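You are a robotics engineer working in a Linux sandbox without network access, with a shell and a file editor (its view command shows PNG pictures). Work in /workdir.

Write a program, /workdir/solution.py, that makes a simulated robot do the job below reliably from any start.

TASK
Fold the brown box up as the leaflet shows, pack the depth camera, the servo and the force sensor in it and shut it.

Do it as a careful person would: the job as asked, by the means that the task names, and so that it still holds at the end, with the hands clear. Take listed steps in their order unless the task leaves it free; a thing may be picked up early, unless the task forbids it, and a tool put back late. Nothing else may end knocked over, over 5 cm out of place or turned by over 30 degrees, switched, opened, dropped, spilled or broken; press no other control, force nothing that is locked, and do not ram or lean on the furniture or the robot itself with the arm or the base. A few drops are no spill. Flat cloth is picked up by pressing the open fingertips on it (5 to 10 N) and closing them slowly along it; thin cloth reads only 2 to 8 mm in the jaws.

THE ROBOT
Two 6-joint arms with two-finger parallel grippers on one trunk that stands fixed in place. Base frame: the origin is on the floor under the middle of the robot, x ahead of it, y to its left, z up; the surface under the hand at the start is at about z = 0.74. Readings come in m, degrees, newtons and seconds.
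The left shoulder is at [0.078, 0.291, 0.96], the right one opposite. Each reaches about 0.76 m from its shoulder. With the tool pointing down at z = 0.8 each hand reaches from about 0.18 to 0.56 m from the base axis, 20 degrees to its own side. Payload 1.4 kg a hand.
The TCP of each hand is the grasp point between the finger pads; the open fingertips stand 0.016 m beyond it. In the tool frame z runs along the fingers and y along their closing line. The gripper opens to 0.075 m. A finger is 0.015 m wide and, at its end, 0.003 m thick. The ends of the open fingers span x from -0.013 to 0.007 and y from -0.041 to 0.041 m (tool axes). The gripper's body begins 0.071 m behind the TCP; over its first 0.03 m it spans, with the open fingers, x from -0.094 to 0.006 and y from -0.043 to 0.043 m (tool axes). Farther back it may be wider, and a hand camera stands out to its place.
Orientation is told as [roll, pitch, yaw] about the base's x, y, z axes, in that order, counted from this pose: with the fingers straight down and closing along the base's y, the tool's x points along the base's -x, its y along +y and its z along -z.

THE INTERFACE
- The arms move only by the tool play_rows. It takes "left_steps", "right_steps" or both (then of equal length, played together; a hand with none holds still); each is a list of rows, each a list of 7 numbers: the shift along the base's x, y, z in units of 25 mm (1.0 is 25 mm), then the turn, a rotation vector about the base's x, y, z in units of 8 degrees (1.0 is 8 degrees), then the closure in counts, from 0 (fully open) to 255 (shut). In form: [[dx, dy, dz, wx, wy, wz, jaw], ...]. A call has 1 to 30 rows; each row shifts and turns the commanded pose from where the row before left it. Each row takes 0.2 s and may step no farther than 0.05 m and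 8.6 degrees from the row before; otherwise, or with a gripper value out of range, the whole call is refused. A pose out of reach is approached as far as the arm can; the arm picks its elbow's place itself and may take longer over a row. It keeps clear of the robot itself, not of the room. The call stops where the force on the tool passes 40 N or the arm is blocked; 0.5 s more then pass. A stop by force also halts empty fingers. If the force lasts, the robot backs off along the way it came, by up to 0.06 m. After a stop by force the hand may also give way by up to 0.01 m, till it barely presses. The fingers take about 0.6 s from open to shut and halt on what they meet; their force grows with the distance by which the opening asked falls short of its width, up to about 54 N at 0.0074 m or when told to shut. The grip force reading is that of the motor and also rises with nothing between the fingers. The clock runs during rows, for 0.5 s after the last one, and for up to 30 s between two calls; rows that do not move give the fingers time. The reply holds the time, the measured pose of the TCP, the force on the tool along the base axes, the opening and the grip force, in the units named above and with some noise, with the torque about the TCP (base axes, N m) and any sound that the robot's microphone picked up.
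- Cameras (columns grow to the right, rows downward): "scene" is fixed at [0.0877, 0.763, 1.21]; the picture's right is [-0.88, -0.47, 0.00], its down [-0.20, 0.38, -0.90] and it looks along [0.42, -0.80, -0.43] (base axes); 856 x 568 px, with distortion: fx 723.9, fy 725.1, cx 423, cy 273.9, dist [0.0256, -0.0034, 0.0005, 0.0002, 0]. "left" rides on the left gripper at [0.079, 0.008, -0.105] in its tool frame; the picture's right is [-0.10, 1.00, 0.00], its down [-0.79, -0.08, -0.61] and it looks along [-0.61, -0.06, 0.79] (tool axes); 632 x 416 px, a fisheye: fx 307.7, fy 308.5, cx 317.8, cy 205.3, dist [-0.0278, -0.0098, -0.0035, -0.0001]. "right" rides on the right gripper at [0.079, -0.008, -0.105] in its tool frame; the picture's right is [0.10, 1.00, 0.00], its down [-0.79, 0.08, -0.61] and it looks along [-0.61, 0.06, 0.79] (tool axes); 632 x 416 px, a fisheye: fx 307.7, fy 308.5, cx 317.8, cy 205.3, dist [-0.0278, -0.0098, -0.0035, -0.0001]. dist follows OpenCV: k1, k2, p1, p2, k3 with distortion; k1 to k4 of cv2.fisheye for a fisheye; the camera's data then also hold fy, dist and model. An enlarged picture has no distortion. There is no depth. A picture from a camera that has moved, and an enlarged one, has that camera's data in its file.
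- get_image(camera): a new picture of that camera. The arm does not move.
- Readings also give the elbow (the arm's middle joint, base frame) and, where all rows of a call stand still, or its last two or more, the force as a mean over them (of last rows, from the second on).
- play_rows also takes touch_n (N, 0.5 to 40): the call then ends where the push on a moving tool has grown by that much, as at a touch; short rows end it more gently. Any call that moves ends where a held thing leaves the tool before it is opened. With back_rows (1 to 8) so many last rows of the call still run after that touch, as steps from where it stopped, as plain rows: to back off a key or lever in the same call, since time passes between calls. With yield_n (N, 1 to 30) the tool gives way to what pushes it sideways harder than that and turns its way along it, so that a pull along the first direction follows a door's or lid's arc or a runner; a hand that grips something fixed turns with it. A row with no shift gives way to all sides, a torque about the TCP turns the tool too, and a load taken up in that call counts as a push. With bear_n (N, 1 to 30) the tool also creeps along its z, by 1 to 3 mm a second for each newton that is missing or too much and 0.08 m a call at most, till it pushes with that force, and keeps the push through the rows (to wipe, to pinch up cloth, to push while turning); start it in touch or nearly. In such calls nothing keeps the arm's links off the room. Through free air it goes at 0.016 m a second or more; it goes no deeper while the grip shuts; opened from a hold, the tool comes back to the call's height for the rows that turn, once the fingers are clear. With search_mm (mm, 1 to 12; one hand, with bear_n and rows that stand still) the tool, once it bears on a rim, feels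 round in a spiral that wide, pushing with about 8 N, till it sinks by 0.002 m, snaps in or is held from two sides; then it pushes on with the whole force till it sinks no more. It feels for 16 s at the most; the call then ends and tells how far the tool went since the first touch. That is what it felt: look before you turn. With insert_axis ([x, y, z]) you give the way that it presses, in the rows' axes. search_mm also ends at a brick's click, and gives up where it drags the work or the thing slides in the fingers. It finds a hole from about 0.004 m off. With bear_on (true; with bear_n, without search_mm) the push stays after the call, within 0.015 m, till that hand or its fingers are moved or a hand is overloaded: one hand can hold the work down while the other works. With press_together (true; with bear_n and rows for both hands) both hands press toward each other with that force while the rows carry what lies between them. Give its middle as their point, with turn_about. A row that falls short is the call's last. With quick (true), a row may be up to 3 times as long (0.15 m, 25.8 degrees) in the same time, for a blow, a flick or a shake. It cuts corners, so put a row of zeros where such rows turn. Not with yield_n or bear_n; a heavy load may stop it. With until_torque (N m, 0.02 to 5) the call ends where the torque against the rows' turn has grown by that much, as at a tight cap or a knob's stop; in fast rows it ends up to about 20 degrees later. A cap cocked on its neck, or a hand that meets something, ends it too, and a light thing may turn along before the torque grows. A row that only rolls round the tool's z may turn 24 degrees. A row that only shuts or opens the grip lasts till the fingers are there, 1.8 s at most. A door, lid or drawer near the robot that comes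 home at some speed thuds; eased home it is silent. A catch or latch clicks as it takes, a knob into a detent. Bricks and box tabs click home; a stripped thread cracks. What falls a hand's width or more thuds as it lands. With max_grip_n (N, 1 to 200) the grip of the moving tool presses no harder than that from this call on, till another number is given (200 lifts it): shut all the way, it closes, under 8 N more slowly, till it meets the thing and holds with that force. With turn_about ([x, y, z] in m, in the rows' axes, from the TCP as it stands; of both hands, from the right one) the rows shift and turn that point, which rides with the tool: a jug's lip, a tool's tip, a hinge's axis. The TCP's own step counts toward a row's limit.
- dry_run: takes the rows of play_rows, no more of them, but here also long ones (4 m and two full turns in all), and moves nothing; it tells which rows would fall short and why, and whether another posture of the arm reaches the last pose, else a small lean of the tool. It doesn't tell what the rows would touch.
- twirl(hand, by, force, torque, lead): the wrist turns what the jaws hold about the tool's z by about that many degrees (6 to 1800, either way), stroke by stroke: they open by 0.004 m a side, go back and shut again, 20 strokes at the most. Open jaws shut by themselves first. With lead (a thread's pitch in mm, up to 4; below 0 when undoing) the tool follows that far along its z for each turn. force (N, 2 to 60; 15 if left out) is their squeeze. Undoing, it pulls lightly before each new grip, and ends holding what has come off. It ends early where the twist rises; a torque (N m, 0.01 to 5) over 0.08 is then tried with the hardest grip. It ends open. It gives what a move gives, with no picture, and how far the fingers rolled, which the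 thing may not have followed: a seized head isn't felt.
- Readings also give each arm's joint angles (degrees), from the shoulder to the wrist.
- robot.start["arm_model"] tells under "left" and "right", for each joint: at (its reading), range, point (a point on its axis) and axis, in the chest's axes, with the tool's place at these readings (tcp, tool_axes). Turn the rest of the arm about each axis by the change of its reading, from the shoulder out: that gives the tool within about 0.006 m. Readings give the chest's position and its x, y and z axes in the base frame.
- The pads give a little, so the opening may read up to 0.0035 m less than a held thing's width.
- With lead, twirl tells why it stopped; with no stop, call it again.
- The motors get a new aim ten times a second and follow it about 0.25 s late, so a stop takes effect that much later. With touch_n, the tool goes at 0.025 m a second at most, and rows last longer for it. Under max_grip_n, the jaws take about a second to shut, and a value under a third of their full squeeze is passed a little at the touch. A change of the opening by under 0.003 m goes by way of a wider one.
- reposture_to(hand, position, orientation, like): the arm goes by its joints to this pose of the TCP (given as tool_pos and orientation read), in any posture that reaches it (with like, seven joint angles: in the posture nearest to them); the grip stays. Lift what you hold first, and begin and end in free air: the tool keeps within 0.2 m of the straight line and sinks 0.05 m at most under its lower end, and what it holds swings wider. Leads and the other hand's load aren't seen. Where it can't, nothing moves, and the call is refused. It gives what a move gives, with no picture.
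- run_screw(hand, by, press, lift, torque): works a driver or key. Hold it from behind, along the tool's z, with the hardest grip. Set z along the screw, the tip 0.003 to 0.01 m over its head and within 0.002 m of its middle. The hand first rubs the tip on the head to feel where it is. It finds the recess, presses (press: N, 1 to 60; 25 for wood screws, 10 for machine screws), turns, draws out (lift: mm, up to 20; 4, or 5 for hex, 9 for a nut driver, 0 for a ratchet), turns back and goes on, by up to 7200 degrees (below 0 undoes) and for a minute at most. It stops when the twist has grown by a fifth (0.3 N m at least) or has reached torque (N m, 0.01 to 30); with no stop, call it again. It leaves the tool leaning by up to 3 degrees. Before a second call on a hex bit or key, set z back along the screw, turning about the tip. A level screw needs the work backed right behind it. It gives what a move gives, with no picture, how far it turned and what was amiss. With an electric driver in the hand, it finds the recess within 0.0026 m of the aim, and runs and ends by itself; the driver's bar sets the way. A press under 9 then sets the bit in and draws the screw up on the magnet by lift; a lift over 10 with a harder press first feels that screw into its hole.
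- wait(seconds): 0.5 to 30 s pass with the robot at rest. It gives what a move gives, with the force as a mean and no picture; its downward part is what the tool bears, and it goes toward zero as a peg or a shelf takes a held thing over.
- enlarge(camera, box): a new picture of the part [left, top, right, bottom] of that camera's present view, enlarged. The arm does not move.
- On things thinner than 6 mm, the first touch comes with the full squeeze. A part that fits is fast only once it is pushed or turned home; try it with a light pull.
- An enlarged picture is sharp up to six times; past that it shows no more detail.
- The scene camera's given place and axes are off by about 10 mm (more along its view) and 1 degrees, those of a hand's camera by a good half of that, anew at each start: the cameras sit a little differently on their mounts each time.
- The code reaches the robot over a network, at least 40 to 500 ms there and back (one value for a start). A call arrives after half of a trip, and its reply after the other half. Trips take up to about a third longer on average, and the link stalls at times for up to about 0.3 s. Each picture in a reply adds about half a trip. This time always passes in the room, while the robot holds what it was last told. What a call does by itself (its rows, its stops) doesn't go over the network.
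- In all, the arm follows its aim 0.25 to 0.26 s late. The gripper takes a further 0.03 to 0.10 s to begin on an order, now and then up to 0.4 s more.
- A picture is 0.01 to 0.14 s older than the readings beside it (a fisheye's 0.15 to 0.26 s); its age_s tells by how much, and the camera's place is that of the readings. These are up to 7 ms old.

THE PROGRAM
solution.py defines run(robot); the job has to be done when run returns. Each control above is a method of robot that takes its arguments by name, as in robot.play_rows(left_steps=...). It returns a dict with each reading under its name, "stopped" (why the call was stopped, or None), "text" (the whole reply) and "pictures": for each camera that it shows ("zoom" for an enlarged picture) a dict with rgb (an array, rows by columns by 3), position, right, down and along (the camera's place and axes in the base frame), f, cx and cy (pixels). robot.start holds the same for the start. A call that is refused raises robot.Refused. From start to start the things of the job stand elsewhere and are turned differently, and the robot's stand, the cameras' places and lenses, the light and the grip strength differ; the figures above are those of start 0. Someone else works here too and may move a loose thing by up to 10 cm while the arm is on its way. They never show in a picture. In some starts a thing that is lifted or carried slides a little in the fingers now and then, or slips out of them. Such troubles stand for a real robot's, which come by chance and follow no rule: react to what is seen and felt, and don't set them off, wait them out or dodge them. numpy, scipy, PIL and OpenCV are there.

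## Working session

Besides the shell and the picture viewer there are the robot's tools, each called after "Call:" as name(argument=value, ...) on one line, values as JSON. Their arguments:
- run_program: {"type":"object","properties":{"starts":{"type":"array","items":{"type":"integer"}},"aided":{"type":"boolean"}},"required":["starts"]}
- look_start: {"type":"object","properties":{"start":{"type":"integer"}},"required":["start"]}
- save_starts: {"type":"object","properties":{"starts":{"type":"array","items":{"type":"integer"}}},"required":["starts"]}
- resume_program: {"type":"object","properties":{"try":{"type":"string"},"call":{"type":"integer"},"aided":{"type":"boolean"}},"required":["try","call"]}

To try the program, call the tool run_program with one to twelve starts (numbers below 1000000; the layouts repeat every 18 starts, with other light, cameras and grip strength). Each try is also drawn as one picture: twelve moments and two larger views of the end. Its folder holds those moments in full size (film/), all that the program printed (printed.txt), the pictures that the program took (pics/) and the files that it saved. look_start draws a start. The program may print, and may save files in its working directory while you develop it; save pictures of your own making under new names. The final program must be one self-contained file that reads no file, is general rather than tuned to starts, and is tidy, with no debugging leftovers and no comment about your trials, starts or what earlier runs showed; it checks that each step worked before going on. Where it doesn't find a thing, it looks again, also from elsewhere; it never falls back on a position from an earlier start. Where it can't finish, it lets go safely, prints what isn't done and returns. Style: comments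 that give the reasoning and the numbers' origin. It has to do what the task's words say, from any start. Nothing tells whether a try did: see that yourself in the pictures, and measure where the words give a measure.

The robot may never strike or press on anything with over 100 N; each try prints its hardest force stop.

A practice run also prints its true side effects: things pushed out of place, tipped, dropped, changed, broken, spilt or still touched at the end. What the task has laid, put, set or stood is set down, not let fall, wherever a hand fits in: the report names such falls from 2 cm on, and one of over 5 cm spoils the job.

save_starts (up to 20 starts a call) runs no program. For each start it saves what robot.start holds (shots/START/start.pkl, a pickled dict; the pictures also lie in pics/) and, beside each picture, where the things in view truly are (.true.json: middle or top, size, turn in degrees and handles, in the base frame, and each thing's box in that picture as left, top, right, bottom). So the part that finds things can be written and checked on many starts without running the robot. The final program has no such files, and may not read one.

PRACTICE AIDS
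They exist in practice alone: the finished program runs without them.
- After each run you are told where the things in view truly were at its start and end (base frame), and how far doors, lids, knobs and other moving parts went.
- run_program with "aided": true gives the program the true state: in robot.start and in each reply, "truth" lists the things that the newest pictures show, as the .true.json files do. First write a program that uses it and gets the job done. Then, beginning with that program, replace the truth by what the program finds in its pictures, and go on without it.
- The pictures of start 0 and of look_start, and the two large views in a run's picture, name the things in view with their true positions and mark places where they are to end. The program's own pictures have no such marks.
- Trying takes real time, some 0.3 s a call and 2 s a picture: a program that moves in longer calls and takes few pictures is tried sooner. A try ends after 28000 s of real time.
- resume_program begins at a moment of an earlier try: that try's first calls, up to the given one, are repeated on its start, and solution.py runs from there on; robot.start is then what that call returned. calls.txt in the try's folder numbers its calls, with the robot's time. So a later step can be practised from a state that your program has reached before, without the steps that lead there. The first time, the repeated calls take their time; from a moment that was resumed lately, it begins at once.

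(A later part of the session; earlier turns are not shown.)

```bash
cd /workdir && cat src/i_job.py
```

```text
# ---------------------------------------------------------------- folding
# A crease that is held bent for some seconds keeps about 0.68 of what it was bent beyond
# 15 degrees. So a panel that is to stay square must be folded to about 150.
LATCHED = {'front': 89.4, 'top': 82.5, 'inner': 96.5, ('side', 1): 89, ('side', -1): 89,
           ('front ear', 1): 90, ('front ear', -1): 90}     # the angles that the tabs lock


def ray(degrees):
    return np.array([cosd(degrees), sind(degrees)])


def on_inner(front, rolled, along, off):
    """(out, up) from the front crease: a point off the inner wall's outer face, when that has
    rolled by so many degrees from the front wall's plane."""
    return 45 * ray(front) + 6.7 * ray(front + 0.65 * rolled) + along * ray(front + rolled) + off * ray(front + rolled - 90)


def on_lid(back, lid, along, off):
    """(out, up) from the back crease: a point off the lid's outer face."""
    return 45 * ray(back) + along * ray(back + lid) + off * ray(back + lid - 90)


def on_flap(back, lid, flap, along, off):
    return on_lid(back, lid, 128, 0) + along * ray(back + lid + flap) + off * ray(back + lid + flap - 90)


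def stances(arms, pitches=(0, 10, 20, 30, -10, -20)):
    """Options for a hand that works across a crease: its camera to either side, and its lean along the crease."""
    return [(0.25 * abs(pitch) + 3 * (arm.pose()[0][2] > 0.9), arm, (camera, pitch))
            for arm in arms for camera in (1, -1) for pitch in pitches]


class Folder(Packer):
    def bite(self, name, to):
        """Bends a panel up from the table within one hand: one fingertip pins its parent, the
        other pad catches its edge, and the jaws close while the hand rolls inward. The opening
        limits how far in the fingertip can stand, so it takes two or three bites to reach to."""
        press, edge = 26, 'inner' if name == 'top' else name
        length = PANELS[name].length + (PANELS['inner'].length if name == 'top' else 0)
        flat = self.bent(edge) < 11
        start, roll = -2.8 * flat, 29        # at first the outer tip is a good card's thickness lower

        def inside_by():
            return min(OPEN - 6 - length * cosd(self.bent(edge)), length + 2)

        def plan(box, camera, pitch, along):
            crease, low = Crease(box, name), 1.5 + 6 * sind(abs(pitch))
            return [tip_aim(crease.point(-inside_by(), up, along), facing(crease.out, camera, -by, pitch), gap, -crease.out, -force * Z)
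                    for up, by, gap, force in ((max(25, 12 + length * sind(self.bent(edge))), start, OPEN, 0),
                                               (low, start, OPEN, press), (low, roll, 60, press))]

        moving = [other for other, panel in PANELS.items() if PANELS[name].index in panel.line]
        room = 45 if name[0] == 'side' else 18
        # A finger that leans along the crease would reach a flat panel's edge only with its corner.
        options = [(cost + 0.02 * abs(along) + flat * max(0, abs(stance[1]) - 8), arm, (*stance, along))
                   for cost, arm, stance in stances(self.arms) for along in {0, room, -room}]
        action, (_, down, _) = self.alone(plan, options, moving)
        arm, crease, before, reach = action.arm, Crease(self.box, name), self.bent(edge), inside_by()
        self.bear(arm, down)
        # The links flex under the press, unseen by the readings: so the roll is counted from the pose as now read.
        landed = arm.pose()[1]

        def pinning(by, gap, force):
            # The squeeze draws the inner fingertip toward the crease; the arm takes some of that over.
            return tip_aim(arm.tip(-crease.out), turn(crease.axis, by - start) @ landed, gap, -crease.out,
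                           -force * (Z + np.interp(by, [start, 5], [0, 0.15]) * crease.out))

        def chord(by):
            """The opening at which the outer pad stays on the panel's edge."""
            return reach * cosd(by) + np.sqrt(length ** 2 - (length * sind(before) + reach * sind(by)) ** 2)

        def span(by):
            """The opening at which the outer pad lies on the panel, folded as far as goes with this roll."""
            fold = 80 + (to - 80) * by / roll
            return (CARD / 2 * (1 + cosd(fold)) + reach * sind(fold)) / sind(fold - by)

        if flat:
            # Only friction lifts a flat edge. The jaws close a little faster than the chord shrinks,
            # so the inner fingertip slides and the squeeze stays as hard as it can be.
            for gap in length + reach - np.array([5, 8, 11]):
                self.play({arm: [(arm.told_q, now) for now in np.arange(gap, arm.told_gap, 1.2)[::-1]]}, max_grip_n=200)
                if arm.grip > 9.5:
                    break
        else:
            self.jaws(arm, 0, max_grip_n=7)
        # A crease resists the less the slower it is bent.
        for rolls in np.linspace(start, roll, 61 if flat else 25)[1:].reshape(4, -1):
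            gaps = gap + chord(rolls) - chord(0) - 3 * rolls / roll if flat else span(rolls) * (arm.gap < 45)
            self.move(arm, *[pinning(by, now, press + arm.boost) for by, now in zip(rolls, gaps)])
            arm.keep_up(press)
        folded = before > 20 and arm.gap < reach * cosd(roll) + length / 3
        if folded:
            self.jaws(arm, span(roll), max_grip_n=16)
        self.wait(5.5 if folded else 3.5)
        back = [pinning(roll, max(arm.gap + 4, 55), 13 + arm.boost), pinning(roll / 2, OPEN, 8), pinning(0, OPEN, 0)]
        self.move(arm, *back, back[-1].moved(Z * 0.075), step=12)
        guesses = [('top', 12, 3), ('inner', 4, 10)] if name == 'top' else [(name, before + 25, 35)]
        # A side that is folded right over levers its ears back against the flat walls.
        guesses += [(ear, self.angle(ear) - 2, 6) for ear in moving[1:] if name[0] == 'side' and before > 20]
        self.look_across(arm, crease.out, guesses)

    def look_across(self, arm, out, guesses):
        """Looks at a panel from beyond its edge and from well inside its crease: in any one view
        it may be seen edge-on, or its edge may move along the line of sight."""
        (p, R), views = arm.pose(), []

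        def plan(_, shift, yaw):
            return [Aim(p + shift * MM * out, turn(Z, yaw) @ R, OPEN)]

        for far in (70, -90):
            options = [(abs(far - shift - 88 * out @ turn(Z, yaw) @ R[:, 0]) / 5 + abs(yaw) / 50, arm, (shift, yaw))
                       for shift in (-90, -60, -20, 0, 30, 60) for yaw in (0, 25, -25, 50, -50)]
            self.travel(arm, self.choose(plan, options).aims(self.box)[0])
            views.append(self.view(arm))
        self.look(arm, guesses, views)

    def bent(self, name):
        """A panel's angle; the inner wall's is counted from the front wall, over the narrow top."""
        return self.angle(name) + (self.angle('top') if name == 'inner' else 0)

    def holding_spots(self, name):
        """Where the other hand can pin the blank while one works at the front or at the back."""
        if name == 'front':
            return [('back', 0, 92), ('lid', 0, 140), ('lid', 0, 180), ('lid', 0, 220)]
        return [('top', u, -116) for u in (0, 70, -70)] + [('inner', u, -150) for u in (70, -70)]

    def push_ear(self, name, to):
        """Sweeps an ear in with a pad. It pushes low, where the side wall doesn't give way."""
        end = name[0].split()[0]
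        arm = self.roles()[end == 'back']

        def plan(box, ahead, lean):
            crease = Crease(box, name)
            up, inward = crease.axis * np.sign(crease.axis[2]), unit(crease.up * [1, 1, 0])
            tilt = turn(unit(cross(Z, arm.chain.point[0] - crease.at)), lean)

            def at(angle, clear=0, force=0.0):
                along, push = ray(angle) @ [crease.out, crease.up], ray(angle + 90) @ [crease.out, crease.up]
                R = (tilt @ turn(cross(Z, inward), np.interp(angle, [60, 120], [0, 8]))
                     @ turn(cross(crease.out, inward), ahead) @ facing(cross(-crease.out, Z)))
                clear += CARD / 2 + 4 * max(0, sind(angle - 90 - ahead)) + 13 * max(0, sind(ahead - angle))
                point = crease.at + (along * (crease.length - 13) - up * 12 - push * clear - 6 * R[:, 0]) * MM
                return tip_aim(point, R, 36, -inward, push * force)

            beside = at(crease.angle, 10 + 33 * norm(up[:2]))      # the ear's upper edge overhangs
            return [beside.moved(Z * 0.05), beside,
                    *[at(angle, 0, 0.8) for angle in np.linspace(crease.angle, to, 10)[1:]],
                    at(to - 30), at(to - 55, 3), at(to - 55, 3).moved(Z * 0.05)]

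        action = self.choose(plan, [(0.3 * abs(lean) + 0.05 * abs(ahead - 10), arm, (ahead, lean))
                                    for ahead in range(-40, 41, 10) for lean in (0, 6, 12, 20, 28, -6)], list(PANELS))
        self.hold_down(action, self.holding_spots(end), 22)
        aims = self.begin(action)
        self.move(arm, aims[1], step=15)
        self.settle(arm, aims[1], 2)
        self.move(arm, *aims[2:-3], step=8)
        self.wait(5)
        self.move(arm, *aims[-3:], step=15)
        self.look(arm, [(name, 75, 33), (('side', name[1]), self.angle(('side', name[1])) - 3, 9)])

    def square_side(self, name):
        """A side that gave way under its ears is pushed a little past upright with a pad."""
        arm = self.roles()[0]

        def plan(box, camera, pitch):
            crease = Crease(box, name)
            along = -35 * np.sign(crease.axis @ box.R[0][:, 1])
            return [tip_aim(crease.point(out, up, along), facing(crease.out, camera, 0, pitch), 50, crease.out)
                    for out, up in ((28, 62), (28, 30), (-2, 30), (20, 32), (20, 65))]

        action = self.choose(plan, stances([arm]), list(PANELS))
        self.hold_down(action, self.holding_spots('front'), 22)
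        aims = self.begin(action)
        self.move(arm, *aims[1:3], step=10)
        self.move(arm, *aims[3:], step=12)
        self.look(arm, [(name, 85, 6)])

    def pin_base(self, action):
        self.hold_down(action, [('base', u, v) for u in (0, 40, -40) for v in (32, 20)], 25)

    def raise_front(self):
        """A leaning finger slides under the inner wall, whose creases were bitten, and lifts both walls."""
        arm = self.roles()[0]

        def plan(box, camera, pitch):
            crease, low = Crease(box, 'front'), 3.5 + 6 * sind(abs(pitch))
            stops = [((115, 35), 0), ((108, low), 0), ((85, low), 0)] + [
                (on_inner(front, rolled, 30, off), force) for front, rolled, off, force in (
                    (8, 22, 6, 1), (18, 26, 3, 1), (32, 32, 1.5, 1), (48, 37, 1.5, 1.3), (64, 41, 1.5, 1.6),
                    (80, 44, 1.5, 2), (60, 30, 1.5, 0), (40, 20, 3, 0))] + [((85, 75), 0), ((75, 115), 0)]
            return [tip_aim(crease.point(*at), facing(crease.out, camera, 35, pitch), OPEN, crease.out, -crease.out * force)
                    for at, force in stops]

        action = self.choose(plan, stances([arm]), list(PANELS))
        self.pin_base(action)
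        aims = self.begin(action)
        self.move(arm, aims[1], step=12)
        self.settle(arm, aims[1])
        self.move(arm, *aims[2:-4], step=6)
        self.wait(4)
        self.move(arm, *aims[-4:], step=12)
        self.look(arm, [('front', 42, 15), ('top', self.bent('inner'), 3), ('inner', 2, 6)])

    def roll_over(self):
        """The back of the leading finger pushes the inner wall over the ears and down. Pushed
        from straight above, the narrow top's first crease bends most, as it must for the top
        to clear the ears. A hard pinch just over the base then draws the tabs into their slots."""
        arm = self.roles()[0]

        def plan(box, camera, pitch):
            crease, low = Crease(box, 'front'), 7 + 6 * sind(abs(pitch))

            def pad(finger, at, lean, gap, out=0, down=0):
                return tip_aim(crease.point(*at), facing(crease.out, camera, lean, pitch), gap, finger * crease.out,
                               out * crease.out - down * Z)

            behind = on_inner(crease.angle, self.bent('inner'), 30, 14)
            stops = ((65, 25, 22, 45, -1, 0), (88, 30, 15, 45, -2, 1), (91, 45, 8, 45, -3, 3), (91, 62, 5, 45, -2, 4),
                     (86, 75, 0, 45, 0, 5), (85, 90, 0, 45, 0, 5), (85, 105, 0, 45, 0.5, 5), (86, 122, 0, 42, 1, 4),
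                     (88, 145, 0, 34, 2, 3))
            return [pad(-1, (behind[0], max(105, behind[1] + 15)), 27, 45), pad(-1, behind, 27, 45),
                    *[pad(-1, on_inner(front, rolled, 33, 3), *rest) for front, rolled, *rest in stops],
                    pad(1, (2.5, low), 0, 27, 0, 2), pad(1, (1.5, low), 7, 0), pad(1, (1.5, low), 0, 0)]

        action = self.choose(plan, stances([arm]), list(PANELS))
        self.pin_base(action)
        aims = self.begin(action)
        self.move(arm, aims[1], step=10, max_grip_n=200)
        self.move(arm, *aims[2:6], step=3, swing=3)
        for aim in aims[6:-2]:
            # The robot may take the wall that slips past its fingers for a lost load, and stop.
            if not self.move(arm, aim, step=1.5):
                self.move(arm, aim, step=2)
        self.clicks = 0
        self.move(arm, aims[-2], swing=1.5)
        self.move(arm, aims[-1], swing=2)
        self.wait(2)
        self.jaws(arm, arm.gap + 0.5)
        self.wait(1)
        self.jaws(arm, 0)
        # Two walls and the ear between them are under 10 mm thick.
        tight = arm.gap < 11
        here = Aim(*arm.pose(), 35)
        self.move(arm, here)
        self.move(arm, here.moved(Z * 0.09), step=15)
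        try:
            self.look(arm, [(name, angle, 10 if name == 'inner' and not tight else 2) for name, angle in LATCHED.items()])
        except Trouble:
            self.look(arm, [('front', 65, 10), ('top', 50, 4), ('inner', 55, 20)])

    def latch(self):
        """A press on the rolled wall's ridge clicks its tabs home."""
        def plan(box, camera, pitch):
            crease = Crease(box, 'front')
            aim = tip_aim(self.ridge(box), facing(crease.out, camera, 0, pitch), 0)
            return [aim.moved(Z * 0.03), aim.pushing(-28 * Z)]

        action, (hover, press) = self.alone(plan, stances(self.roles()[:1]), list(PANELS))
        action.arm.pressing = True
        self.bear(action.arm, press.pushing(-14 * Z))
        for force in (22, 28, 28):
            if not self.clicks:
                self.move(action.arm, action.arm.bearing(press.pushing(-force * Z)))
        self.ease_off(action.arm)
        if self.clicks:
            self.tracker.fix(LATCHED)
        self.look(action.arm)

    @staticmethod
    def ridge(box):
        return box.point('top', [0, -118, 0])

    def raise_back(self):
        """One hand tips the tray up by its front wall, so that the other can get under the lid.
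        That one then stays there while the tray is set down again, and pushes the back wall upright."""
        front, back = self.roles()

        def pushing(box, camera, pitch):
            crease = Crease(box, 'back')

            def at(tilt, wall, lid):
                return on_lid(tilt + wall, lid, 60, 5) + 140 * (ray(tilt) - ray(0))

            # Pushed near its crease, the lid stays almost straight, so its wings pass the back ears.
            stops = [((235, 50), 60, 0), ((170, 38), 60, 0), ((80, 38), 60, 0), (at(25, 12, 15), 60, 0)]
            stops += [(at(tilt, wall, 13), lean, 3 * ray(tilt + wall + 105)) for tilt, wall, lean in (
                (17, 27, 56), (8, 44, 51), (0, 62, 45), (0, 78, 38), (0, 90, 32))]
            stops += [(at(0, 70, 10), 35, 0), (on_lid(40, 5, 60, 12), 50, 0), (on_lid(35, 5, 150, 25), 55, 0)]
            return [tip_aim(crease.point(*point), facing(crease.out, camera, lean, pitch), 0, None,
                            force * np.ones(2) @ [crease.out, Z]) for point, lean, force in stops]

        def tipping(box, camera, pitch):
            crease = Crease(box, 'front')
            grip = tip_aim(self.ridge(box) - Z * 13.5 * MM, facing(crease.out, camera, 0, pitch), 30)
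            tipped = [Aim(crease.at + turn(crease.axis, -tilt) @ (grip.p - crease.at), turn(crease.axis, -tilt) @ grip.R, 0,
                          -force * Z, torque=crease.axis * torque) for tilt, force, torque in (
                (0, 4, 0), (12, 4, 0), (25, 4, 0), (17, 8, 0.4), (8, 8, 0.4), (0, 8, 0.4))]
            return [grip.moved(Z * 0.04), grip, *tipped]

        self.park(back)
        tip = self.begin(self.choose(tipping, stances([front]), list(PANELS)))
        push = self.choose(pushing, stances([back]), list(PANELS)).aims(self.box)
        self.move(front, tip[1], step=12)
        self.jaws(front, 0, max_grip_n=35)
        if not 5 < front.gap < 13:
            raise Trouble('the front wall is not between the fingers')
        self.travel(back, push[0])
        self.settle(back, push[0], 2)
        self.move(front, *tip[2:5], swing=4)
        self.move(back, *push[1:4], step=10)
        for held, pushed in zip(tip[5:], push[4:]):
            self.play({front: self.way(front, [held]), back: self.way(back, [pushed])}, step=6, swing=3)
        self.move(back, *push[7:9], step=6)
        self.wait(4)
        self.move(back, *push[9:], step=10)
        here = Aim(*front.pose(), 25)
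        self.move(front, here)
        self.move(front, here.moved(Z * 0.07), step=15)
        self.look(front, [('back', 45, 15), ('lid', 5, 4)])

    def shut(self):
        """One hand holds the tray by its ridge while the other folds the lid over, its lower finger
        behind the back wall. Then the first pushes the flap in behind the front wall. The flap
        was creased short of square, so it springs against that wall and keeps the lid shut."""
        front, back = self.roles()

        def lid_pad(box, camera, pitch, point, lean, gap, force=(0, 0)):
            crease = Crease(box, 'back')
            return tip_aim(crease.point(*point), facing(crease.out, camera, lean, pitch), gap, -crease.out,
                           np.array(force) @ [crease.out, Z])

        def flap_tip(box, camera, pitch, point, lean=25, force=(0, 0), gap=0):
            crease = Crease(box, 'back')
            return tip_aim(crease.point(*point), facing(-crease.out, camera, lean, pitch), gap, None,
                           np.array(force) @ [crease.out, Z])

        def folding(box, *stance):
            wall, lid = self.angle('back'), self.angle('lid')
            lean = max(40, 100 - wall - lid)
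            stops = [(on_lid(wall, lid, 150, 30), lean, 0), (on_lid(wall, lid, 60, 14), lean, 0),
                     (on_lid(66, 8, 60, 5), 42, 0, (-2, 1)), (on_lid(78, 10, 60, 5), 38, 0, (-2.5, 0)),
                     (on_lid(90, 12, 60, 5), 32, 0, (-3, -1))]
            stops += [(on_lid(90, lid, 60, off), lean, 71, (out, -3.5)) for lid, off, lean, out in (
                (24, 4, 28, -2), (35, 3, 28, -1.7), (45, 2.5, 28, -1.5), (58, 1.5, 30, -1.3), (69, 1.5, 35, -1))]
            return [lid_pad(box, *stance, *stop) for stop in stops]

        def tucking(box, *stance):
            out = (self.ridge(box) - Crease(box, 'back').at) @ Crease(box, 'back').out / MM
            return [flap_tip(box, *stance, (out, 75), 35), flap_tip(box, *stance, (out, 46), 35, (0, -12)),
                    flap_tip(box, *stance, (out - 1, 50), 35), flap_tip(box, *stance, (-178, 72))]

        fold = self.choose(folding, stances([back]), list(PANELS))
        tuck = self.choose(tucking, stances([front]), list(PANELS), fold.balls())
        self.park(back)
        hold = self.begin(tuck)
        self.bear(front, hold[1])
        front.pressing = True
        box, aims = self.box, fold.aims(self.box)
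        self.travel(back, aims[0])
        self.settle(back, aims[0], 1.5)
        self.move(back, aims[1], step=15, max_grip_n=200)
        self.move(back, *aims[2:-1], step=4)
        self.tracker.guess('back', 90, 2)
        self.tracker.guess('lid', 70, 10)
        # The wings must have gone in by now, or the fingertip would have been held back.
        if (back.tip(-Crease(box, 'back').out) - aims[-2].at)[2] > 10 * MM:
            self.move(back, *[aim.slack() for aim in aims[-3::-1]], step=8)
            self.look(front, [('back', 55, 10), ('lid', 20, 12)])
            raise Trouble('the wings did not go in')
        front.pressing = False
        self.move(front, *hold[2:], step=12)
        self.move(back, aims[-1], step=4)
        self.look(front)
        seen = self.box
        wall, lid, flap = self.angle('back'), self.angle('lid'), self.angle('flap')

        def both(lower, flap, off, push, step=4):
            ahead = flap_tip(seen, *tuck.settings, on_flap(wall, lid + min(lower, 7), flap, 25, off), force=(push, 0))
            behind = lid_pad(box, *fold.settings, on_lid(90, 69 + lower, 60, 1.5), 35, 71, (-1 - 0.7 * push, push / 3 - 4))
            self.play({front: self.way(front, [ahead]), back: self.way(back, [behind])}, step=step)

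        both(0, flap, 12, 0, step=10)
        for angle, push in ((flap + 5, 2), (84, 5), (95, 6.5)):
            both(0, angle, 5, push)
        both(78 - lid, 92, 5, 6)
        both(82 - lid, 92, 22, 0, step=8)
        both(86 - lid, 70, 28, 0, step=8)
        self.wait(3)
        self.press_lid(front, seen, tuck.settings)
        off = lid_pad(box, *fold.settings, on_lid(90, 86, 62, 3), 32, OPEN)
        self.move(back, off, off.moved(0.05 * (Z + Crease(box, 'back').out)), step=8)
        self.ease_off(front)
        self.move(front, Aim(*front.pose(), OPEN).moved(Z * 0.05))
        self.look(front, [('back', 88, 2), ('lid', 88, 8), ('flap', 87, 2)])

    def press_lid(self, arm, box, stance):
        """With one fingertip on the lid and the other on the ridge, the lid goes down just flush."""
        crease = Crease(box, 'front')
        aim = tip_aim(self.ridge(box), facing(crease.out, stance[0], 0, stance[1]), 14, crease.out).moved(-crease.out * 2 * MM)
        self.move(arm, aim.moved(Z * 0.025), step=12)
        self.bear(arm, aim.pushing(-14 * Z))
        arm.pressing = True
        self.wait(4)


# ---------------------------------------------------------------- the job
class Job(Folder):
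    def step(self, what, done, act, tries=3):
        """Repeats act, which is told how often it was tried before, till done() holds."""
        self.undone = what
        for tried in range(tries):
            if done():
                return
            try:
                act(tried)
            except (Trouble, self.robot.Refused) as trouble:
                print(f'{what}: {trouble}; looking again')
                self.recover()
        if not done():
            raise Trouble('it did not work')

    def let_go(self):
        for arm in self.arms:
            if arm.grip > 3 and arm.gap > 2:
                self.play({arm: [(arm.q, min(OPEN, arm.gap + 15))]})
            arm.pressing = arm.pose()[0][2] < 0.85
            self.ease_off(arm)

    def recover(self):
        self.let_go()
        if self.edge is not None:
            self.look_round()
            if self.off_place() > 45 and self.angle('back') < 8 and self.folding:
                self.drag()

    def lay_out(self):
        self.folding = False
        self.step('find the blank', lambda: self.edge is not None, lambda _: self.survey())
        self.place = self.work_place()
        for name in THINGS:
            self.step(f'find the {name}', lambda: name in self.things, lambda _: self.look_round(), 2)
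        for name in THINGS:
            self.step(f'set the {name} aside', lambda: name not in self.things or not self.in_the_way(name, self.things[name]),
                      lambda _: self.set_aside(name), 5)
        self.step('lay the blank straight', lambda: self.off_place() < 20, lambda _: self.drag(), 5)
        self.folding = True

    def sides(self):
        for s in (1, -1):
            self.step('fold a side up', lambda: self.angle(('side', s)) > 76, lambda _: self.bite(('side', s), 154), 8)

    def ears(self):
        for name in [(ear, s) for ear in ('back ear', 'front ear') for s in (1, -1)]:
            # An ear short of square overhangs its wall's crease, and that wall then jams on it.
            self.step('fold an ear in', lambda: self.angle(name) > 84.5, lambda tried: self.push_ear(name, 153 + 3 * tried), 4)
        for name in (('side', 1), ('side', -1)):
            self.step('square a side', lambda: self.angle(name) > 79, lambda _: self.square_side(name))

    def front_wall(self):
        self.step('crease the inner wall', lambda: self.bent('inner') > 12.5, lambda _: self.bite('top', 100), 5)
        self.step('raise the front wall', lambda: self.angle('front') > 30, lambda _: self.raise_front())

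    def inner_wall(self):
        self.step('roll the inner wall over', lambda: self.bent('inner') > 168 and self.angle('front') > 82,
                  lambda _: self.roll_over())
        self.step('click the tabs home', lambda: self.tracker.fixed, lambda _: self.latch())

    def wings(self):
        for s in (1, -1):
            self.step('fold a wing in', lambda: self.angle(('wing', s)) > 86,
                      lambda _: self.bite(('wing', s), 161 + 3 * (self.angle(('wing', s)) > 78)), 6)
        self.step('fold the flap in', lambda: self.angle('flap') > 48, lambda _: self.bite('flap', 110), 5)

    def back_wall(self):
        self.step('raise the back wall', lambda: self.angle('back') > 35, lambda _: self.raise_back())

    def contents(self):
        for name in list(THINGS)[::-1]:
            self.step(f'pack the {name}', lambda: self.packed(name),
                      lambda _: self.pack(name) if name in self.things else self.look_round(), 7)

    def lid(self):
        self.step('shut the lid', lambda: self.angle('back') + self.angle('lid') > 174, lambda _: self.shut())


def run(robot):
    job = Job(robot, robot.start)
    try:
        for stage in (job.lay_out, job.sides, job.ears, job.front_wall, job.inner_wall, job.wings, job.back_wall,
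                      job.contents, job.lid):
            stage()
        print('The box is folded, packed and shut.')
    except (Trouble, robot.Refused) as trouble:
        print(f'Not done: {job.undone} ({trouble}), nor what comes after that.')
    job.let_go()
    job.park(*job.arms)
```

```bash
cd /workdir && cat src/a_geom.py src/b_box.py src/c_track.py
```

```text
import cv2
import numpy as np
from scipy.spatial.transform import Rotation

TABLE = 0.74                      # height of the table top, as the task gives it
MM = 0.001
X, Y, Z = np.eye(3)
DOWN = np.diag([-1.0, 1.0, -1.0])  # the tool's axes at orientation [0, 0, 0]
TIP = 0.016                       # the fingertips stand this far beyond the TCP
OPEN = 75.0                       # widest opening, mm


def rot(vec):
    """Rotation matrix of a rotation vector in radians."""
    return cv2.Rodrigues(np.asarray(vec, float))[0]


def turn(axis, degrees):
    return rot(np.asarray(axis, float) * np.radians(degrees))


def rotvec(matrix):
    return Rotation.from_matrix(matrix).as_rotvec()


def norm(vec):
    return np.linalg.norm(vec, axis=-1)


def unit(vec):
    vec = np.asarray(vec, float)
    return vec / (norm(vec)[..., None] + 1e-12)


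def dot(a, b):
    return (a * b).sum(-1)


def cross(a, b):
    """np.cross without its overhead, which would dominate the kinematics."""
    a, b = np.asarray(a), np.asarray(b)
    return a[..., [1, 2, 0]] * b[..., [2, 0, 1]] - a[..., [2, 0, 1]] * b[..., [1, 2, 0]]


def spins(axes, points):
    """Twists (6 x n: velocity of the origin, then spin) of turns about axes through points."""
    return np.hstack([cross(points, axes), axes]).T


def shifts(ways):
    """Twists (6 x n) of shifts along ways."""
    return np.hstack([ways, np.zeros_like(ways)]).T


def inside(polygon, points):
    """Which 2-D points lie in the polygon (even-odd rule)."""
    a, b = polygon, np.roll(polygon, -1, 0)
    x, y = points[..., 0, None], points[..., 1, None]
    at = a[:, 0] + (y - a[:, 1]) * (b[:, 0] - a[:, 0]) / (b[:, 1] - a[:, 1] + 1e-15)
    return (((a[:, 1] > y) != (b[:, 1] > y)) & (x < at)).sum(-1) % 2 == 1


def sample(image, pixels):
    """Bilinear values of an image at pixels (..., 2)."""
    if len(pixels) == 0:
        return np.zeros(pixels.shape[:-1] + image.shape[2:])
    flat = np.float32(pixels).reshape(len(pixels), -1, 2)
    out = cv2.remap(image, flat, None, cv2.INTER_LINEAR, borderMode=cv2.BORDER_CONSTANT)
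    return out.reshape(pixels.shape[:-1] + image.shape[2:])


class Lens:
    """Maps between a camera's own axes and its pixels."""

    def __init__(self, picture):
        self.f = np.array([picture['f'], picture.get('fy', picture['f'])])
        self.c = np.array([picture['cx'], picture['cy']])
        self.fisheye = picture.get('model') == 'fisheye'
        dist = list(picture.get('dist', [0] * 5))
        # The tangential terms of the scene camera are below a tenth of a pixel.
        self.k = dist[:4] if self.fisheye else [dist[0], dist[1], dist[4], 0]

    def stretch(self, r):
        k, s = self.k, r * r
        return 1 + s * (k[0] + s * (k[1] + s * (k[2] + s * k[3])))

    def pixels(self, points):
        side = norm(points[..., :2]) + 1e-12
        angle = np.minimum(np.arctan2(side, points[..., 2]), 1.4 if self.fisheye else 1.0)
        r = angle if self.fisheye else np.tan(angle)
        return self.c + self.f * points[..., :2] * (r * self.stretch(r) / side)[..., None]

    def rays(self, pixels):
        off = (pixels - self.c) / self.f
        seen = r = np.minimum(norm(off), 1.15)
        for _ in range(8):
            r = seen / self.stretch(r)
        angle = (r if self.fisheye else np.arctan(r))[..., None]
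        return np.concatenate([unit(off) * np.sin(angle), np.cos(angle)], -1)


class Chain:
    """An arm's kinematics from robot.start['arm_model'], and a model of their errors.

    The errors are 6 joint offsets, 6 of the arm's foot, the sag of 5 joints for each metre
    of the gripper's lever, and 6 of the camera's mount. USUAL and SPREAD are their size for
    this make of arm; their values are found anew from pictures of the blank.
    """

    JOINTS = [0, 1, 3, 4, 5, 6]    # the third of the seven readings is no joint
    USUAL = np.r_[0, 0.003, 0.003, 0, 0, 0, 0, 0, -0.002, 0.002, -0.015, 0, 0.019, 0.008, 0.04, 0.03, 0.01, [0] * 6]
    SPREAD = np.r_[0.014, 0.006, 0.006, [0.035] * 3, 0.01, 0.002, 0.003, 0.003, 0.004, 0.003,
                   0.006, 0.008, 0.02, 0.025, 0.02, [0.006] * 3, [0.009] * 3]

    def __init__(self, model, chest):
        self.at = np.radians(model['at'])[self.JOINTS]
        self.range = np.radians(model['range'])[self.JOINTS]
        self.point = np.array(model['point'])[self.JOINTS] + chest
        self.axis = unit(np.array(model['axis'])[self.JOINTS])
        self.tcp = np.array(model['tcp']) + chest
        self.axes = Rotation.from_matrix(np.array(model['tool_axes']).T).as_matrix()

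    def forward(self, q):
        """TCP, tool axes, joint axes and joint points as the readings would tell them."""
        R, t, axes, points = np.eye(3), np.zeros(3), [], []
        for axis, point, angle in zip(self.axis, self.point, q - self.at):
            axes.append(R @ axis)
            points.append(R @ point + t)
            R = R @ rot(axis * angle)
            t = points[-1] - R @ point
        return R @ self.tcp + t, R @ self.axes, np.array(axes), np.array(points)

    @staticmethod
    def levers(p, R, axes, points):
        """The lever of the gripper's weight about each joint."""
        return cross(p + R @ [-0.035, 0, -0.1] - points, axes)[:, 2]

    def true(self, q, err):
        """The same as forward, with the errors put in."""
        sag = self.levers(*self.forward(q)) * np.r_[0, err[12:17]]
        p, R, axes, points = self.forward(q + err[:6] + sag)
        foot = rot(err[9:12])
        return points[0] + foot @ (p - points[0]) + err[6:9], foot @ R, axes, points

    def solve(self, p, R, q, err=None):
        """Joint angles near q for a pose: a read one, or with err a true one. None if there are none."""
        weight = np.array([1, 1, 1, 0.2, 0.2, 0.2])
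        for _ in range(40):
            p1, R1, axes, points = self.forward(q) if err is None else self.true(q, err)
            miss = np.r_[p - p1, cv2.Rodrigues(R @ R1.T)[0][:, 0]] * weight
            if np.abs(miss).max() < 2e-5:
                return q
            J = np.hstack([cross(axes, p1 - points), axes]).T * weight[:, None]
            step = np.linalg.solve(J.T @ J + 1e-5 * np.eye(6), J.T @ miss)
            q = q + step * min(1, 0.4 / np.abs(step).max())
        return None

    def margin(self, q):
        """Degrees left to the nearest joint limit."""
        if q is None:
            return -90.0
        return np.degrees(min((q - self.range[:, 0]).min(), (self.range[:, 1] - q).min()))

    def ease(self, q):
        """The same, but a nearly straight elbow counts as a limit too: there the arm neither
        follows its command nor reckons its force well."""
        return self.margin(q) if q is None else min(self.margin(q), (np.degrees(q[2]) - 35) / 2)


# ---------------------------------------------------------------- the blank
# Measured in mm on pictures of the flat blank. u runs across the box, v from its front
# wall to its lid, and the origin is on the table under the middle of the base.
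CARD = 3.0


def mirrored(half):
    return half + [(-u, v) for u, v in reversed(half)]


def blank_panels():
    """name: (parent, a point of the crease, the way out from the crease, outline)."""
    panels = {
        'base': (None, (0, 0), (0, 1), mirrored([(91.6, -69.1), (91.6, 69.1)])),
        'front': ('base', (0, -69.1), (0, -1), mirrored([(92.6, -114.1), (92.6, -69.1)])),
        'top': ('front', (0, -114.1), (0, -1), mirrored([(88.6, -120.8), (88.6, -114.1)])),
        'inner': ('top', (0, -120.8), (0, -1), mirrored(
            [(33, -163.6), (34.5, -166.7), (65.5, -166.7), (67, -163.6), (85.5, -163.6), (88.6, -120.8)])),
        'back': ('base', (0, 69.1), (0, 1), mirrored([(91.3, 69.1), (91.3, 114.1)])),
        'lid': ('back', (0, 114.1), (0, 1), mirrored([(87.0, 114.1), (87.0, 242.1)])),
        'flap': ('lid', (0, 242.1), (0, 1), mirrored([(82, 242.1), (70.5, 278.8)])),
    }
    paired = {
        'side': ('base', (91.6, 0), (1, 0), [(91.6, -66.5), (136.6, -66.5), (136.6, 66.5), (91.6, 66.5)]),
        'front ear': ('side', (114.5, -65.7), (0, -1),
                      [(94.5, -124.3), (124.4, -124.3), (134.4, -104.4), (134.4, -65.7), (94.5, -65.7)]),
        'back ear': ('side', (114.5, 65.7), (0, 1),
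                     [(94.5, 65.7), (134.4, 65.7), (134.4, 98.4), (124.4, 118.3), (94.5, 118.3)]),
        'wing': ('lid', (87.0, 190), (1, 0),
                 [(87.0, 121), (94, 122.5), (101.8, 127.3), (109.4, 135.6), (117, 147.7),
                  (123.8, 161.6), (123.8, 221.3), (87.0, 235.5)]),
    }
    for name, (parent, at, out, outline) in paired.items():
        for s in (1, -1):
            panels[name, s] = ((parent, s) if parent in paired else parent, (s * at[0], at[1]),
                               (s * out[0], out[1]), [(s * u, v) for u, v in outline[::s]])
    return panels


class Panel:
    """A stiff piece of the blank, in m and in the flat blank's axes."""

    def __init__(self, index, parent, at, out, outline):
        self.index, self.parent = index, parent
        self.at = np.array([*at, CARD / 2]) * MM
        self.out = np.array([*out, 0.0])
        self.axis = cross(self.out, Z)             # folding turns about this axis
        self.outline = np.array(outline) * MM       # anticlockwise
        self.length = ((self.outline - self.at[:2]) @ self.out[:2]).max() / MM
        self.line = [index] + (parent.line if parent else [])


PANELS = {}
for _name, (_parent, *_rest) in blank_panels().items():
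    PANELS[_name] = Panel(len(PANELS), PANELS.get(_parent), *_rest)
SLOT = [(32, -64.9), (32, -60), (68.5, -60), (68.5, -64.9)]


def blank_edges(step=4 * MM):
    """Points along all cuts and creases: place, way out of the panel, panel, and whether it is a cut."""
    rows = []
    loops = [(panel, panel.outline) for panel in PANELS.values()]
    loops += [(PANELS['base'], np.array([(s * u, v) for u, v in SLOT[::s]]) * MM) for s in (1, -1)]
    for panel, loop in loops:
        for a, b in zip(loop, np.roll(loop, -1, 0)):
            count, out = int(norm(b - a) / step), unit([b[1] - a[1], a[0] - b[0]])
            for k in range(count if count > 1 else 0):
                at = a + (b - a) * (k + 0.5) / count
                beside = [other for other in PANELS.values() if inside(other.outline, at + 0.3 * MM * out)]
                if not any(other.parent is panel for other in beside):
                    rows.append([*at, CARD / 2 * MM, *out, 0, panel.index, panel.parent not in beside])
    rows = np.array(rows)
    return rows[:, :3], rows[:, 3:6], rows[:, 6].astype(int), rows[:, 7] > 0


def blank_rims(step=20 * MM):
    """The panels' outlines in pieces short enough to be drawn straight in a fisheye's picture."""
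    rows = np.array([[*at, CARD / 2 * MM, panel.index] for panel in PANELS.values()
                     for a, b in zip(panel.outline, np.roll(panel.outline, -1, 0))
                     for at in np.linspace(a, b, int(norm(b - a) / step) + 1, endpoint=False)])
    return rows[:, :3], rows[:, 3].astype(int)


EDGE_AT, EDGE_OUT, EDGE_PANEL, EDGE_CUT = blank_edges()
EDGE_PARENT = np.array([(panel.parent or panel).index for panel in PANELS.values()])[EDGE_PANEL]
RIM_AT, RIM_PANEL = blank_rims()
HANGS_ON = np.array([[k in panel.line for k in range(1, len(PANELS))] for panel in PANELS.values()])


class Shape:
    """The box in one state: x, y, lift, two tilts, yaw, then each crease's angle (radians)."""

    def __init__(self, state):
        self.state = state
        self.angle = np.degrees(np.r_[0, state[6:]])
        R, t = [rot([state[3], state[4], 0]) @ rot(Z * state[5])], [state[:3] + Z * TABLE]
        for panel in list(PANELS.values())[1:]:
            k = panel.parent.index
            R.append(R[k] @ rot(panel.axis * state[5 + panel.index]))
            t.append(t[k] + (R[k] - R[-1]) @ panel.at)
        self.R, self.t = np.array(R), np.array(t)

    def point(self, name, flat):
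        """Where a panel's point, given in mm on the flat blank, now is."""
        k = PANELS[name].index
        return np.asarray(flat, float) * MM @ self.R[k].T + self.t[k]

    def local(self, point, name='base'):
        k = PANELS[name].index
        return (point - self.t[k]) @ self.R[k] / MM

    def twists(self):
        panels = list(PANELS.values())[1:]
        axes = np.array([self.R[p.index] @ p.axis for p in panels])
        points = np.array([self.R[p.index] @ p.at + self.t[p.index] for p in panels])
        return np.hstack([shifts(np.eye(3)), spins(np.eye(3), self.t[0]), spins(axes, points)])

    def hides(self, eye, points, own):
        """Which points (on the panels own) lie behind another panel."""
        hidden = np.zeros(len(points), bool)
        for panel in PANELS.values():
            k = panel.index
            e, p = (eye - self.t[k]) @ self.R[k], (points - self.t[k]) @ self.R[k]
            for level in (0.2 * MM, (CARD - 0.2) * MM):
                part = (level - e[2]) / (p[:, 2] - e[2] + 1e-12)
                test = np.flatnonzero((part > 0) & (part < 1) & (own != k) & ~hidden)
                hidden[test] = inside(panel.outline, e[:2] + part[test, None] * (p[test] - e)[:, :2])
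        return hidden

    def edges(self, eye):
        """The edge points as an eye sees them: the rim of the face that it sees, the far rim
        of the cut (the same where the cut is turned away), the way out, the way along, and
        whether it is an edge at all: a crease is round and shows only as a skyline."""
        R = self.R[EDGE_PANEL]
        mid = np.einsum('nij,nj->ni', R, EDGE_AT) + self.t[EDGE_PANEL]
        out, up = np.einsum('nij,nj->ni', R, EDGE_OUT), R[:, :, 2]
        along = cross(up, out)
        across = unit(cross(along, eye - mid))
        across *= np.sign(dot(across, out))[:, None]
        skyline = dot(across, np.einsum('nij,nj->ni', self.R[EDGE_PARENT], EDGE_OUT)) < 0
        face = np.where(EDGE_CUT[:, None], np.sign(dot(eye - mid, up))[:, None] * up, across) * CARD / 2 * MM
        shows = EDGE_CUT & (dot(eye - mid, out) > 0)
        return mid + face, np.where(shows[:, None], mid - face, mid + face), out, along, EDGE_CUT | skyline


# ---------------------------------------------------------------- seeing
APEXES = np.array([[4.7, -39.8, 16], [4.7, 39.8, 16]]) * MM    # the open fingers' corners, tool axes


def tint(pictures):
    """A camera's colour cast. The white table is the bluest large thing that it sees."""
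    rgb = np.float32([picture['rgb'][::4, ::4] for picture in pictures]).reshape(-1, 3)
    rgb = rgb[rgb.max(1) < 245]
    white = np.median(rgb[rgb[:, 2] >= np.percentile(rgb[:, 2], 85)], 0)
    return white / white.mean()


def brownness(rgb):
    """Card gives about 0.2 in any light, the table and the fingers about 0."""
    return (rgb[..., 0] - rgb[..., 2]) / (rgb.sum(-1) + 20)


def square(size):
    return np.ones((size, size), np.uint8)


class View:
    """A picture of a hand's camera, with the arm's joints at that time."""

    def __init__(self, eye, picture, q, cast):
        self.eye, self.q, self.lens = eye, q, Lens(picture)
        self.rgb = rgb = cv2.GaussianBlur(np.float32(picture['rgb']), (0, 0), 0.6) / np.float32(cast)
        soft = cv2.GaussianBlur(rgb, (0, 0), 1.0)
        card = (brownness(soft) > 0.1) & (soft[..., 1] > 0.55 * soft[..., 0]) & (soft[..., 0] > 20)
        level = max(np.percentile(np.r_[0, soft[..., 0][card]], 70), 0.6 * np.percentile(soft, 95))
        # Hands hide what lies behind them, so nothing is concluded where the picture is dark grey.
        dark = np.uint8(~card & (soft.max(2) < 0.56 * level))
        dark = cv2.dilate(cv2.morphologyEx(dark, cv2.MORPH_OPEN, square(5)), square(7), borderValue=1)
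        self.free = np.float32(1 - dark)
        self.card = (2 * np.float32(card) - 1) * self.free      # 1 card, -1 something else, 0 hidden


def edge_scores(view, at, normal, band, offsets, cut):
    """How well each edge's picture, shifted along its normal by each offset, is explained
    by: card, then a dark cut of band pixels, then anything else."""
    if len(at) == 0:
        return np.zeros((0, len(offsets)))
    blur = max(1.0, 0.8 * (offsets[1] - offsets[0]))
    s = -3 * blur + np.linspace(0, 1, 12) * (band[:, None] + 6 * blur)
    card = 0.5 - 0.5 * np.tanh(0.85 * s / blur)
    beyond = 0.5 + 0.5 * np.tanh(0.85 * (s - band[:, None]) / blur)
    model = card + np.where(cut, 0.4, 1.0)[:, None] * (1 - card - beyond)
    basis = np.linalg.qr(np.stack([model, beyond], -1))[0]
    along = s[:, None, :, None] + offsets[None, :, None, None]
    pixels = at[:, None, None] + normal[:, None, None] * along
    seen = sample(view.rgb, pixels).astype(float)
    mean = seen.mean(2)
    gain = ((basis.transpose(0, 2, 1)[:, None] @ seen) ** 2).sum((2, 3)) / 12 - (mean ** 2).sum(-1)
    is_card = np.clip((brownness(seen[:, :, :2].mean(2)) - 0.06) / 0.05, 0, 1)
    return np.sqrt(np.maximum(gain, 0)) / (norm(mean) + 30) * is_card * sample(view.free, pixels[:, :, 8])


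def finger_apex(bright, near):
    """The pixel of a fingertip, in the brightest of many pictures: only the hand stays dark."""
    left, top, zoom = int(near[0]) - 45, int(near[1]) - 40, 4
    patch = cv2.resize(bright[top:top + 100, left:left + 90], None, fx=zoom, fy=zoom)
    level = (np.percentile(patch[-20 * zoom:], 10) + np.median(patch[:50 * zoom])) / 2
    labels = cv2.connectedComponents(np.uint8(patch < level))[1]
    rows, cols = np.nonzero(labels == np.bincount(labels[-1], minlength=2)[1:].argmax() + 1)
    tip = np.array([cols[rows < rows.min() + 3 * zoom].mean(), rows.min()])
    return (tip + 0.5) / zoom - 0.5 + [left, top]


class Tracker:
    """One iterated Kalman filter for both arms' errors and the box's state."""

    ARM = len(Chain.SPREAD)
    BOX = slice(2 * ARM, 2 * ARM + 5 + len(PANELS))
    PLACE = BOX.start + np.array([0, 1, 5])
    JITTER = np.r_[[0.5 * MM] * 3, [0.002] * 3]     # what the error model leaves unexplained

    def __init__(self, chains, mounts):
        self.chains, self.mounts, self.unhidden, self.fixed = chains, mounts, {}, {}
        self.x = np.r_[Chain.USUAL, Chain.USUAL, np.zeros(11 + len(PANELS))]
        self.cov = np.diag(np.r_[Chain.SPREAD, Chain.SPREAD, [1e-4] * (5 + len(PANELS)), self.JITTER] ** 2)

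    def arm_slice(self, eye):
        return slice(eye * self.ARM, (eye + 1) * self.ARM)

    def errors(self, eye):
        return self.x[self.arm_slice(eye)]

    def shape(self):
        return Shape(self.x[self.BOX].copy())

    def reset(self, index, value, spread):
        self.x[index] = value
        self.cov[index, :] = self.cov[:, index] = 0
        self.cov[index, index] = np.square(spread)

    def crease(self, name):
        return self.BOX.start + 5 + PANELS[name].index

    def spread(self, name):
        """How unsure a crease's angle is, in degrees."""
        return np.degrees(np.sqrt(self.cov[self.crease(name), self.crease(name)]))

    def guess(self, name, angle, spread):
        self.reset(self.crease(name), np.radians(angle), np.radians(spread))

    def loosen(self):
        """Since the last look the box may have been moved, and its bent creases may have crept."""
        self.reset(self.PLACE, self.x[self.PLACE], [0.02, 0.02, 0.1])
        creases = np.arange(self.BOX.start + 6, self.BOX.stop)
        self.cov[creases, creases] += (0.02 * (np.abs(self.x[creases]) > 0.02)) ** 2
        self.fix(self.fixed)

    def fix(self, angles):
        """From now on these creases can't move."""
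        self.fixed = angles
        for name, angle in angles.items():
            self.guess(name, angle, 0.5)

    def camera(self, view, x=None):
        """The camera's true place and axes, and its twist for each entry of the state."""
        x = self.x if x is None else x
        err, chain = x[self.arm_slice(view.eye)], self.chains[view.eye]
        p, R, axes, points = chain.true(view.q, err)
        at, facing = self.mounts[view.eye]
        R = rot(x[-3:]) @ R
        place = p + x[-6:-3] + R @ (at + err[17:20])
        twists = np.zeros((6, len(x)))
        twists[:, self.arm_slice(view.eye)] = np.hstack([
            spins(axes, points), shifts(np.eye(3)), spins(np.eye(3), points[0]),
            (spins(axes, points) * chain.levers(p, R, axes, points))[:, 1:], shifts(R.T), spins(R.T, place)])
        twists[:, -6:] = np.hstack([shifts(np.eye(3)), spins(np.eye(3), p)])
        return place, R @ rot(err[20:23]) @ facing, twists

    def correct(self, H, miss, noise):
        """A plain Kalman step for measurements that differ by miss from what was expected."""
        gain = self.cov @ H.T @ np.linalg.inv(H @ self.cov @ H.T + np.eye(len(miss)) * noise ** 2)
        self.x += gain @ miss
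        self.cov -= gain @ H @ self.cov
        self.cov = (self.cov + self.cov.T) / 2

    def see_fingers(self, views):
        """Ties a camera to its hand by where its views show the open fingertips."""
        eye, lens, bright = views[0].eye, views[0].lens, np.max([view.rgb.max(2) for view in views], 0)
        self.unhidden[eye] = np.float32(cv2.erode(np.uint8(bright > 0.55 * np.percentile(bright, 75)), square(9)))
        at, facing = self.mounts[eye]
        mount = np.arange(17, 23) + eye * self.ARM

        def apexes(err):
            return lens.pixels((APEXES - at - err[:3]) @ rot(err[3:]) @ facing).ravel()

        now = apexes(self.x[mount])
        H = np.zeros((4, len(self.x)))
        H[:, mount] = np.array([apexes(self.x[mount] + 1e-5 * way) - now for way in np.eye(6)]).T / 1e-5
        self.correct(H, np.r_[finger_apex(bright, now[:2]), finger_apex(bright, now[2:])] - now, 0.7)

    @staticmethod
    def silhouette(view, state):
        place, axes = view.camera
        shape, drawn = Shape(state), np.zeros(view.card.shape, np.uint8)
        points = np.einsum('nij,nj->ni', shape.R[RIM_PANEL], RIM_AT) + shape.t[RIM_PANEL]
        pixels = np.int32(view.lens.pixels((points - place) @ axes) * 4)
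        for loop in np.split(pixels, np.flatnonzero(np.diff(RIM_PANEL)) + 1):
            cv2.fillPoly(drawn, [loop], 1, shift=2)
        return drawn

    def overlap(self, view, state):
        """How well the box's silhouette in a state covers the card in the view, in pixels."""
        drawn = self.silhouette(view, state)
        return cv2.mean(view.card, drawn)[0] * cv2.countNonZero(drawn)

    def slide(self, view, x, first):
        """Moves the box over the table, in steps from first down, till its silhouette fits."""
        x = x.copy()
        view.camera = self.camera(view, x)[:2]
        state, best = x[self.BOX], self.overlap(view, x[self.BOX])
        way = Shape(state).R[0][:2, 0]
        # Shifts, and turns about the front wall, the base and the lid.
        moves = np.array([[1, 0, 0], [0, 1, 0], [0.7, 0.7, 0], [0.7, -0.7, 0]] + [[*way * k, 6] for k in (-0.7, 0, 1)])
        while first > 1.5 * MM:
            tries = np.tile(state, (2 * len(moves), 1))
            tries[:, [0, 1, 5]] += np.vstack([moves, -moves]) * first
            scores = [self.overlap(view, tried) for tried in tries]
            if max(scores) > best + 30:
                state[:], best = tries[np.argmax(scores)], max(scores)
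            else:
                first /= 2
        return x

    def expect(self, view, x, panels=None):
        """The edges that the view should show in state x, and how they move with the state."""
        place, axes, twists = self.camera(view, x)
        shape = Shape(x[self.BOX])
        rim, far, out, along, use = shape.edges(place)

        def pixels(points):
            return view.lens.pixels((points - place) @ axes)

        use &= sample(view.free, pixels(rim)) > 0.99
        keep = np.flatnonzero(use if panels is None else use & panels[EDGE_PANEL])
        nearer = rim[keep] + np.where(EDGE_CUT[keep, None], -out[keep], 4 * unit(place - rim[keep])) * MM
        keep = keep[~shape.hides(place, nearer, EDGE_PANEL[keep])]
        rim, far, out, along = rim[keep], far[keep], out[keep], along[keep]
        at = pixels(rim)
        slope = np.stack([pixels(rim + 1e-5 * way) - at for way in np.eye(3)], -1) / 1e-5
        normal = unit(np.einsum('nij,nj->ni', slope, along))[:, ::-1] * [1, -1]
        pull = np.einsum('ni,nij->nj', normal, slope)
        sign = np.sign((pull * out).sum(1))[:, None]
        normal, pull = normal * sign, pull * sign
        band = np.abs(dot(pull, far - rim))
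        # A panel seen edge-on shows only its cut: then whichever side has card counts as its face.
        beyond = at + normal * band[:, None]
        swap = ((dot(out, unit(cross(cross(along, place - rim), along))) > 0.98)
                & (sample(view.card, beyond + 3 * normal) > sample(view.card, at - 3 * normal)))[:, None]
        at, normal, pull = np.where(swap, beyond, at), np.where(swap, -normal, normal), np.where(swap, -pull, pull)
        wrench = np.hstack([pull, cross(rim, pull)])
        H = -wrench @ twists
        H[:, self.BOX] = wrench @ shape.twists() * np.c_[np.ones((len(keep), 6)), HANGS_ON[EDGE_PANEL[keep]]]
        return keep, at, normal, band, H

    def scan(self, view, x, name, angles, panels):
        """How well a view bears out each of a crease's angles, going by the edges of some panels."""
        x, k, scores = x.copy(), self.crease(name), []
        view.camera = self.camera(view, x)[:2]
        for x[k] in angles:
            keep, at, normal, band, _ = self.expect(view, x, panels)
            edges = edge_scores(view, at, normal, band, np.arange(-1.5, 1.6, 1), EDGE_CUT[keep]).max(1)
            crowd = np.exp(-(norm(at[:, None] - at) / 6) ** 2).sum(1)
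            scores.append(((np.clip(edges / 0.12, 0, 1.5) - 0.35) / crowd).sum() + self.overlap(view, x[self.BOX]) / 60)
        return np.array(scores)

    def fit(self, view, x, reach, panels=None):
        """Fits the state to the view's edges, sought within each reach (pixels) in turn.
        Gives the state, its covariance, the edges in view and which of them were found."""
        x, prior = x.copy(), np.linalg.inv(self.cov)
        for radius in reach:
            keep, at, normal, band, H = self.expect(view, x, panels)
            step = max(0.5, radius / 12)
            offsets = np.arange(-radius, radius + 0.01, step)
            score = edge_scores(view, at, normal, band, offsets, EDGE_CUT[keep])
            # Beyond an edge of the silhouette there should be no more card.
            view.camera, beyond = self.camera(view, x)[:2], at + normal * (band[:, None] + 4)
            outer = sample(self.silhouette(view, x[self.BOX]), beyond) == 0
            farther = beyond[:, None, None] + normal[:, None, None] * (offsets[:, None] + [1, 5, 9])[..., None]
            score *= 1 - 0.7 * outer[:, None] * (sample(view.card, farther).max(2) > 0)
            best = np.clip((score * (1 - 0.4 * (offsets / radius) ** 2)).argmax(1), 1, len(offsets) - 2)
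            low, top, high = (score[np.arange(len(keep)), best + k] for k in (-1, 0, 1))
            miss = offsets[best] + step * np.clip(0.5 * (high - low) / np.maximum(2 * top - low - high, 1e-6), -1, 1)
            trust = np.clip((top - 0.02) / 0.06, 0, 1)
            # Neighbouring points err alike, so each counts for less than its own noise would allow.
            noise, change = max(2.0, radius / 2), np.zeros(len(x))
            for scale in (4, 2, 1, 1, 1):
                left = miss - H @ change
                weight = trust / (1 + (left / (scale * max(0.8, radius / 6))) ** 2) ** 2 / noise ** 2
                info = prior + (H.T * weight) @ H
                change = np.linalg.solve(info, (H.T * weight) @ miss + prior @ (self.x - x))
            x += change
        return x, np.linalg.inv(info), keep, (np.abs(left) < 1.5) & (trust > 0.3), outer

    def follow(self, *views):
        """Updates the state from views of the box at rest. False, with nothing changed, if none bears it out."""
        def hanging(names):
            return HANGS_ON[:, [PANELS[name].index - 1 for name in names]].any(1)

        doubt = [name for name in list(PANELS)[1:] if self.spread(name) > 5]
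        before, fits = (self.x.copy(), self.cov.copy()), [self.x] * len(views)
        for first in (16 * MM, 64 * MM):
            self.reset(np.arange(-6, 0), 0, self.JITTER)
            fits = [self.fit(view, self.slide(view, x, first), (14, 8, 5), ~hanging(doubt))[0] for view, x in zip(views, fits)]
            for done, name in enumerate(doubt, 1):
                k, spread = self.crease(name), np.radians(self.spread(name))
                angles = self.x[k] + np.arange(-3 * spread, 3 * spread, np.radians(2))
                angles, panels = angles[(angles > -0.4) & (angles < 2.2)], hanging([name]) & ~hanging(doubt[done:])
                scores = sum(self.scan(view, x, name, angles, panels) for view, x in zip(views, fits))
                for x in fits:
                    x[k] = angles[np.argmax(scores - ((angles - self.x[k]) / spread) ** 2)]
                self.reset(k, x[k], np.radians(2.5))
            borne = False
            for view, x in zip(views, fits):
                self.reset(np.arange(-6, 0), 0, self.JITTER)
                x, cov, keep, found, outer = self.fit(view, x, (8, 5, 3, 3))
                view.last = x, keep, found, outer
                if found[outer].sum() > max(40, 0.7 * outer.sum()):
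                    self.x, self.cov, borne = x, cov, True
            if borne:
                return True
            self.x, self.cov = before[0].copy(), before[1].copy()
        return False
```

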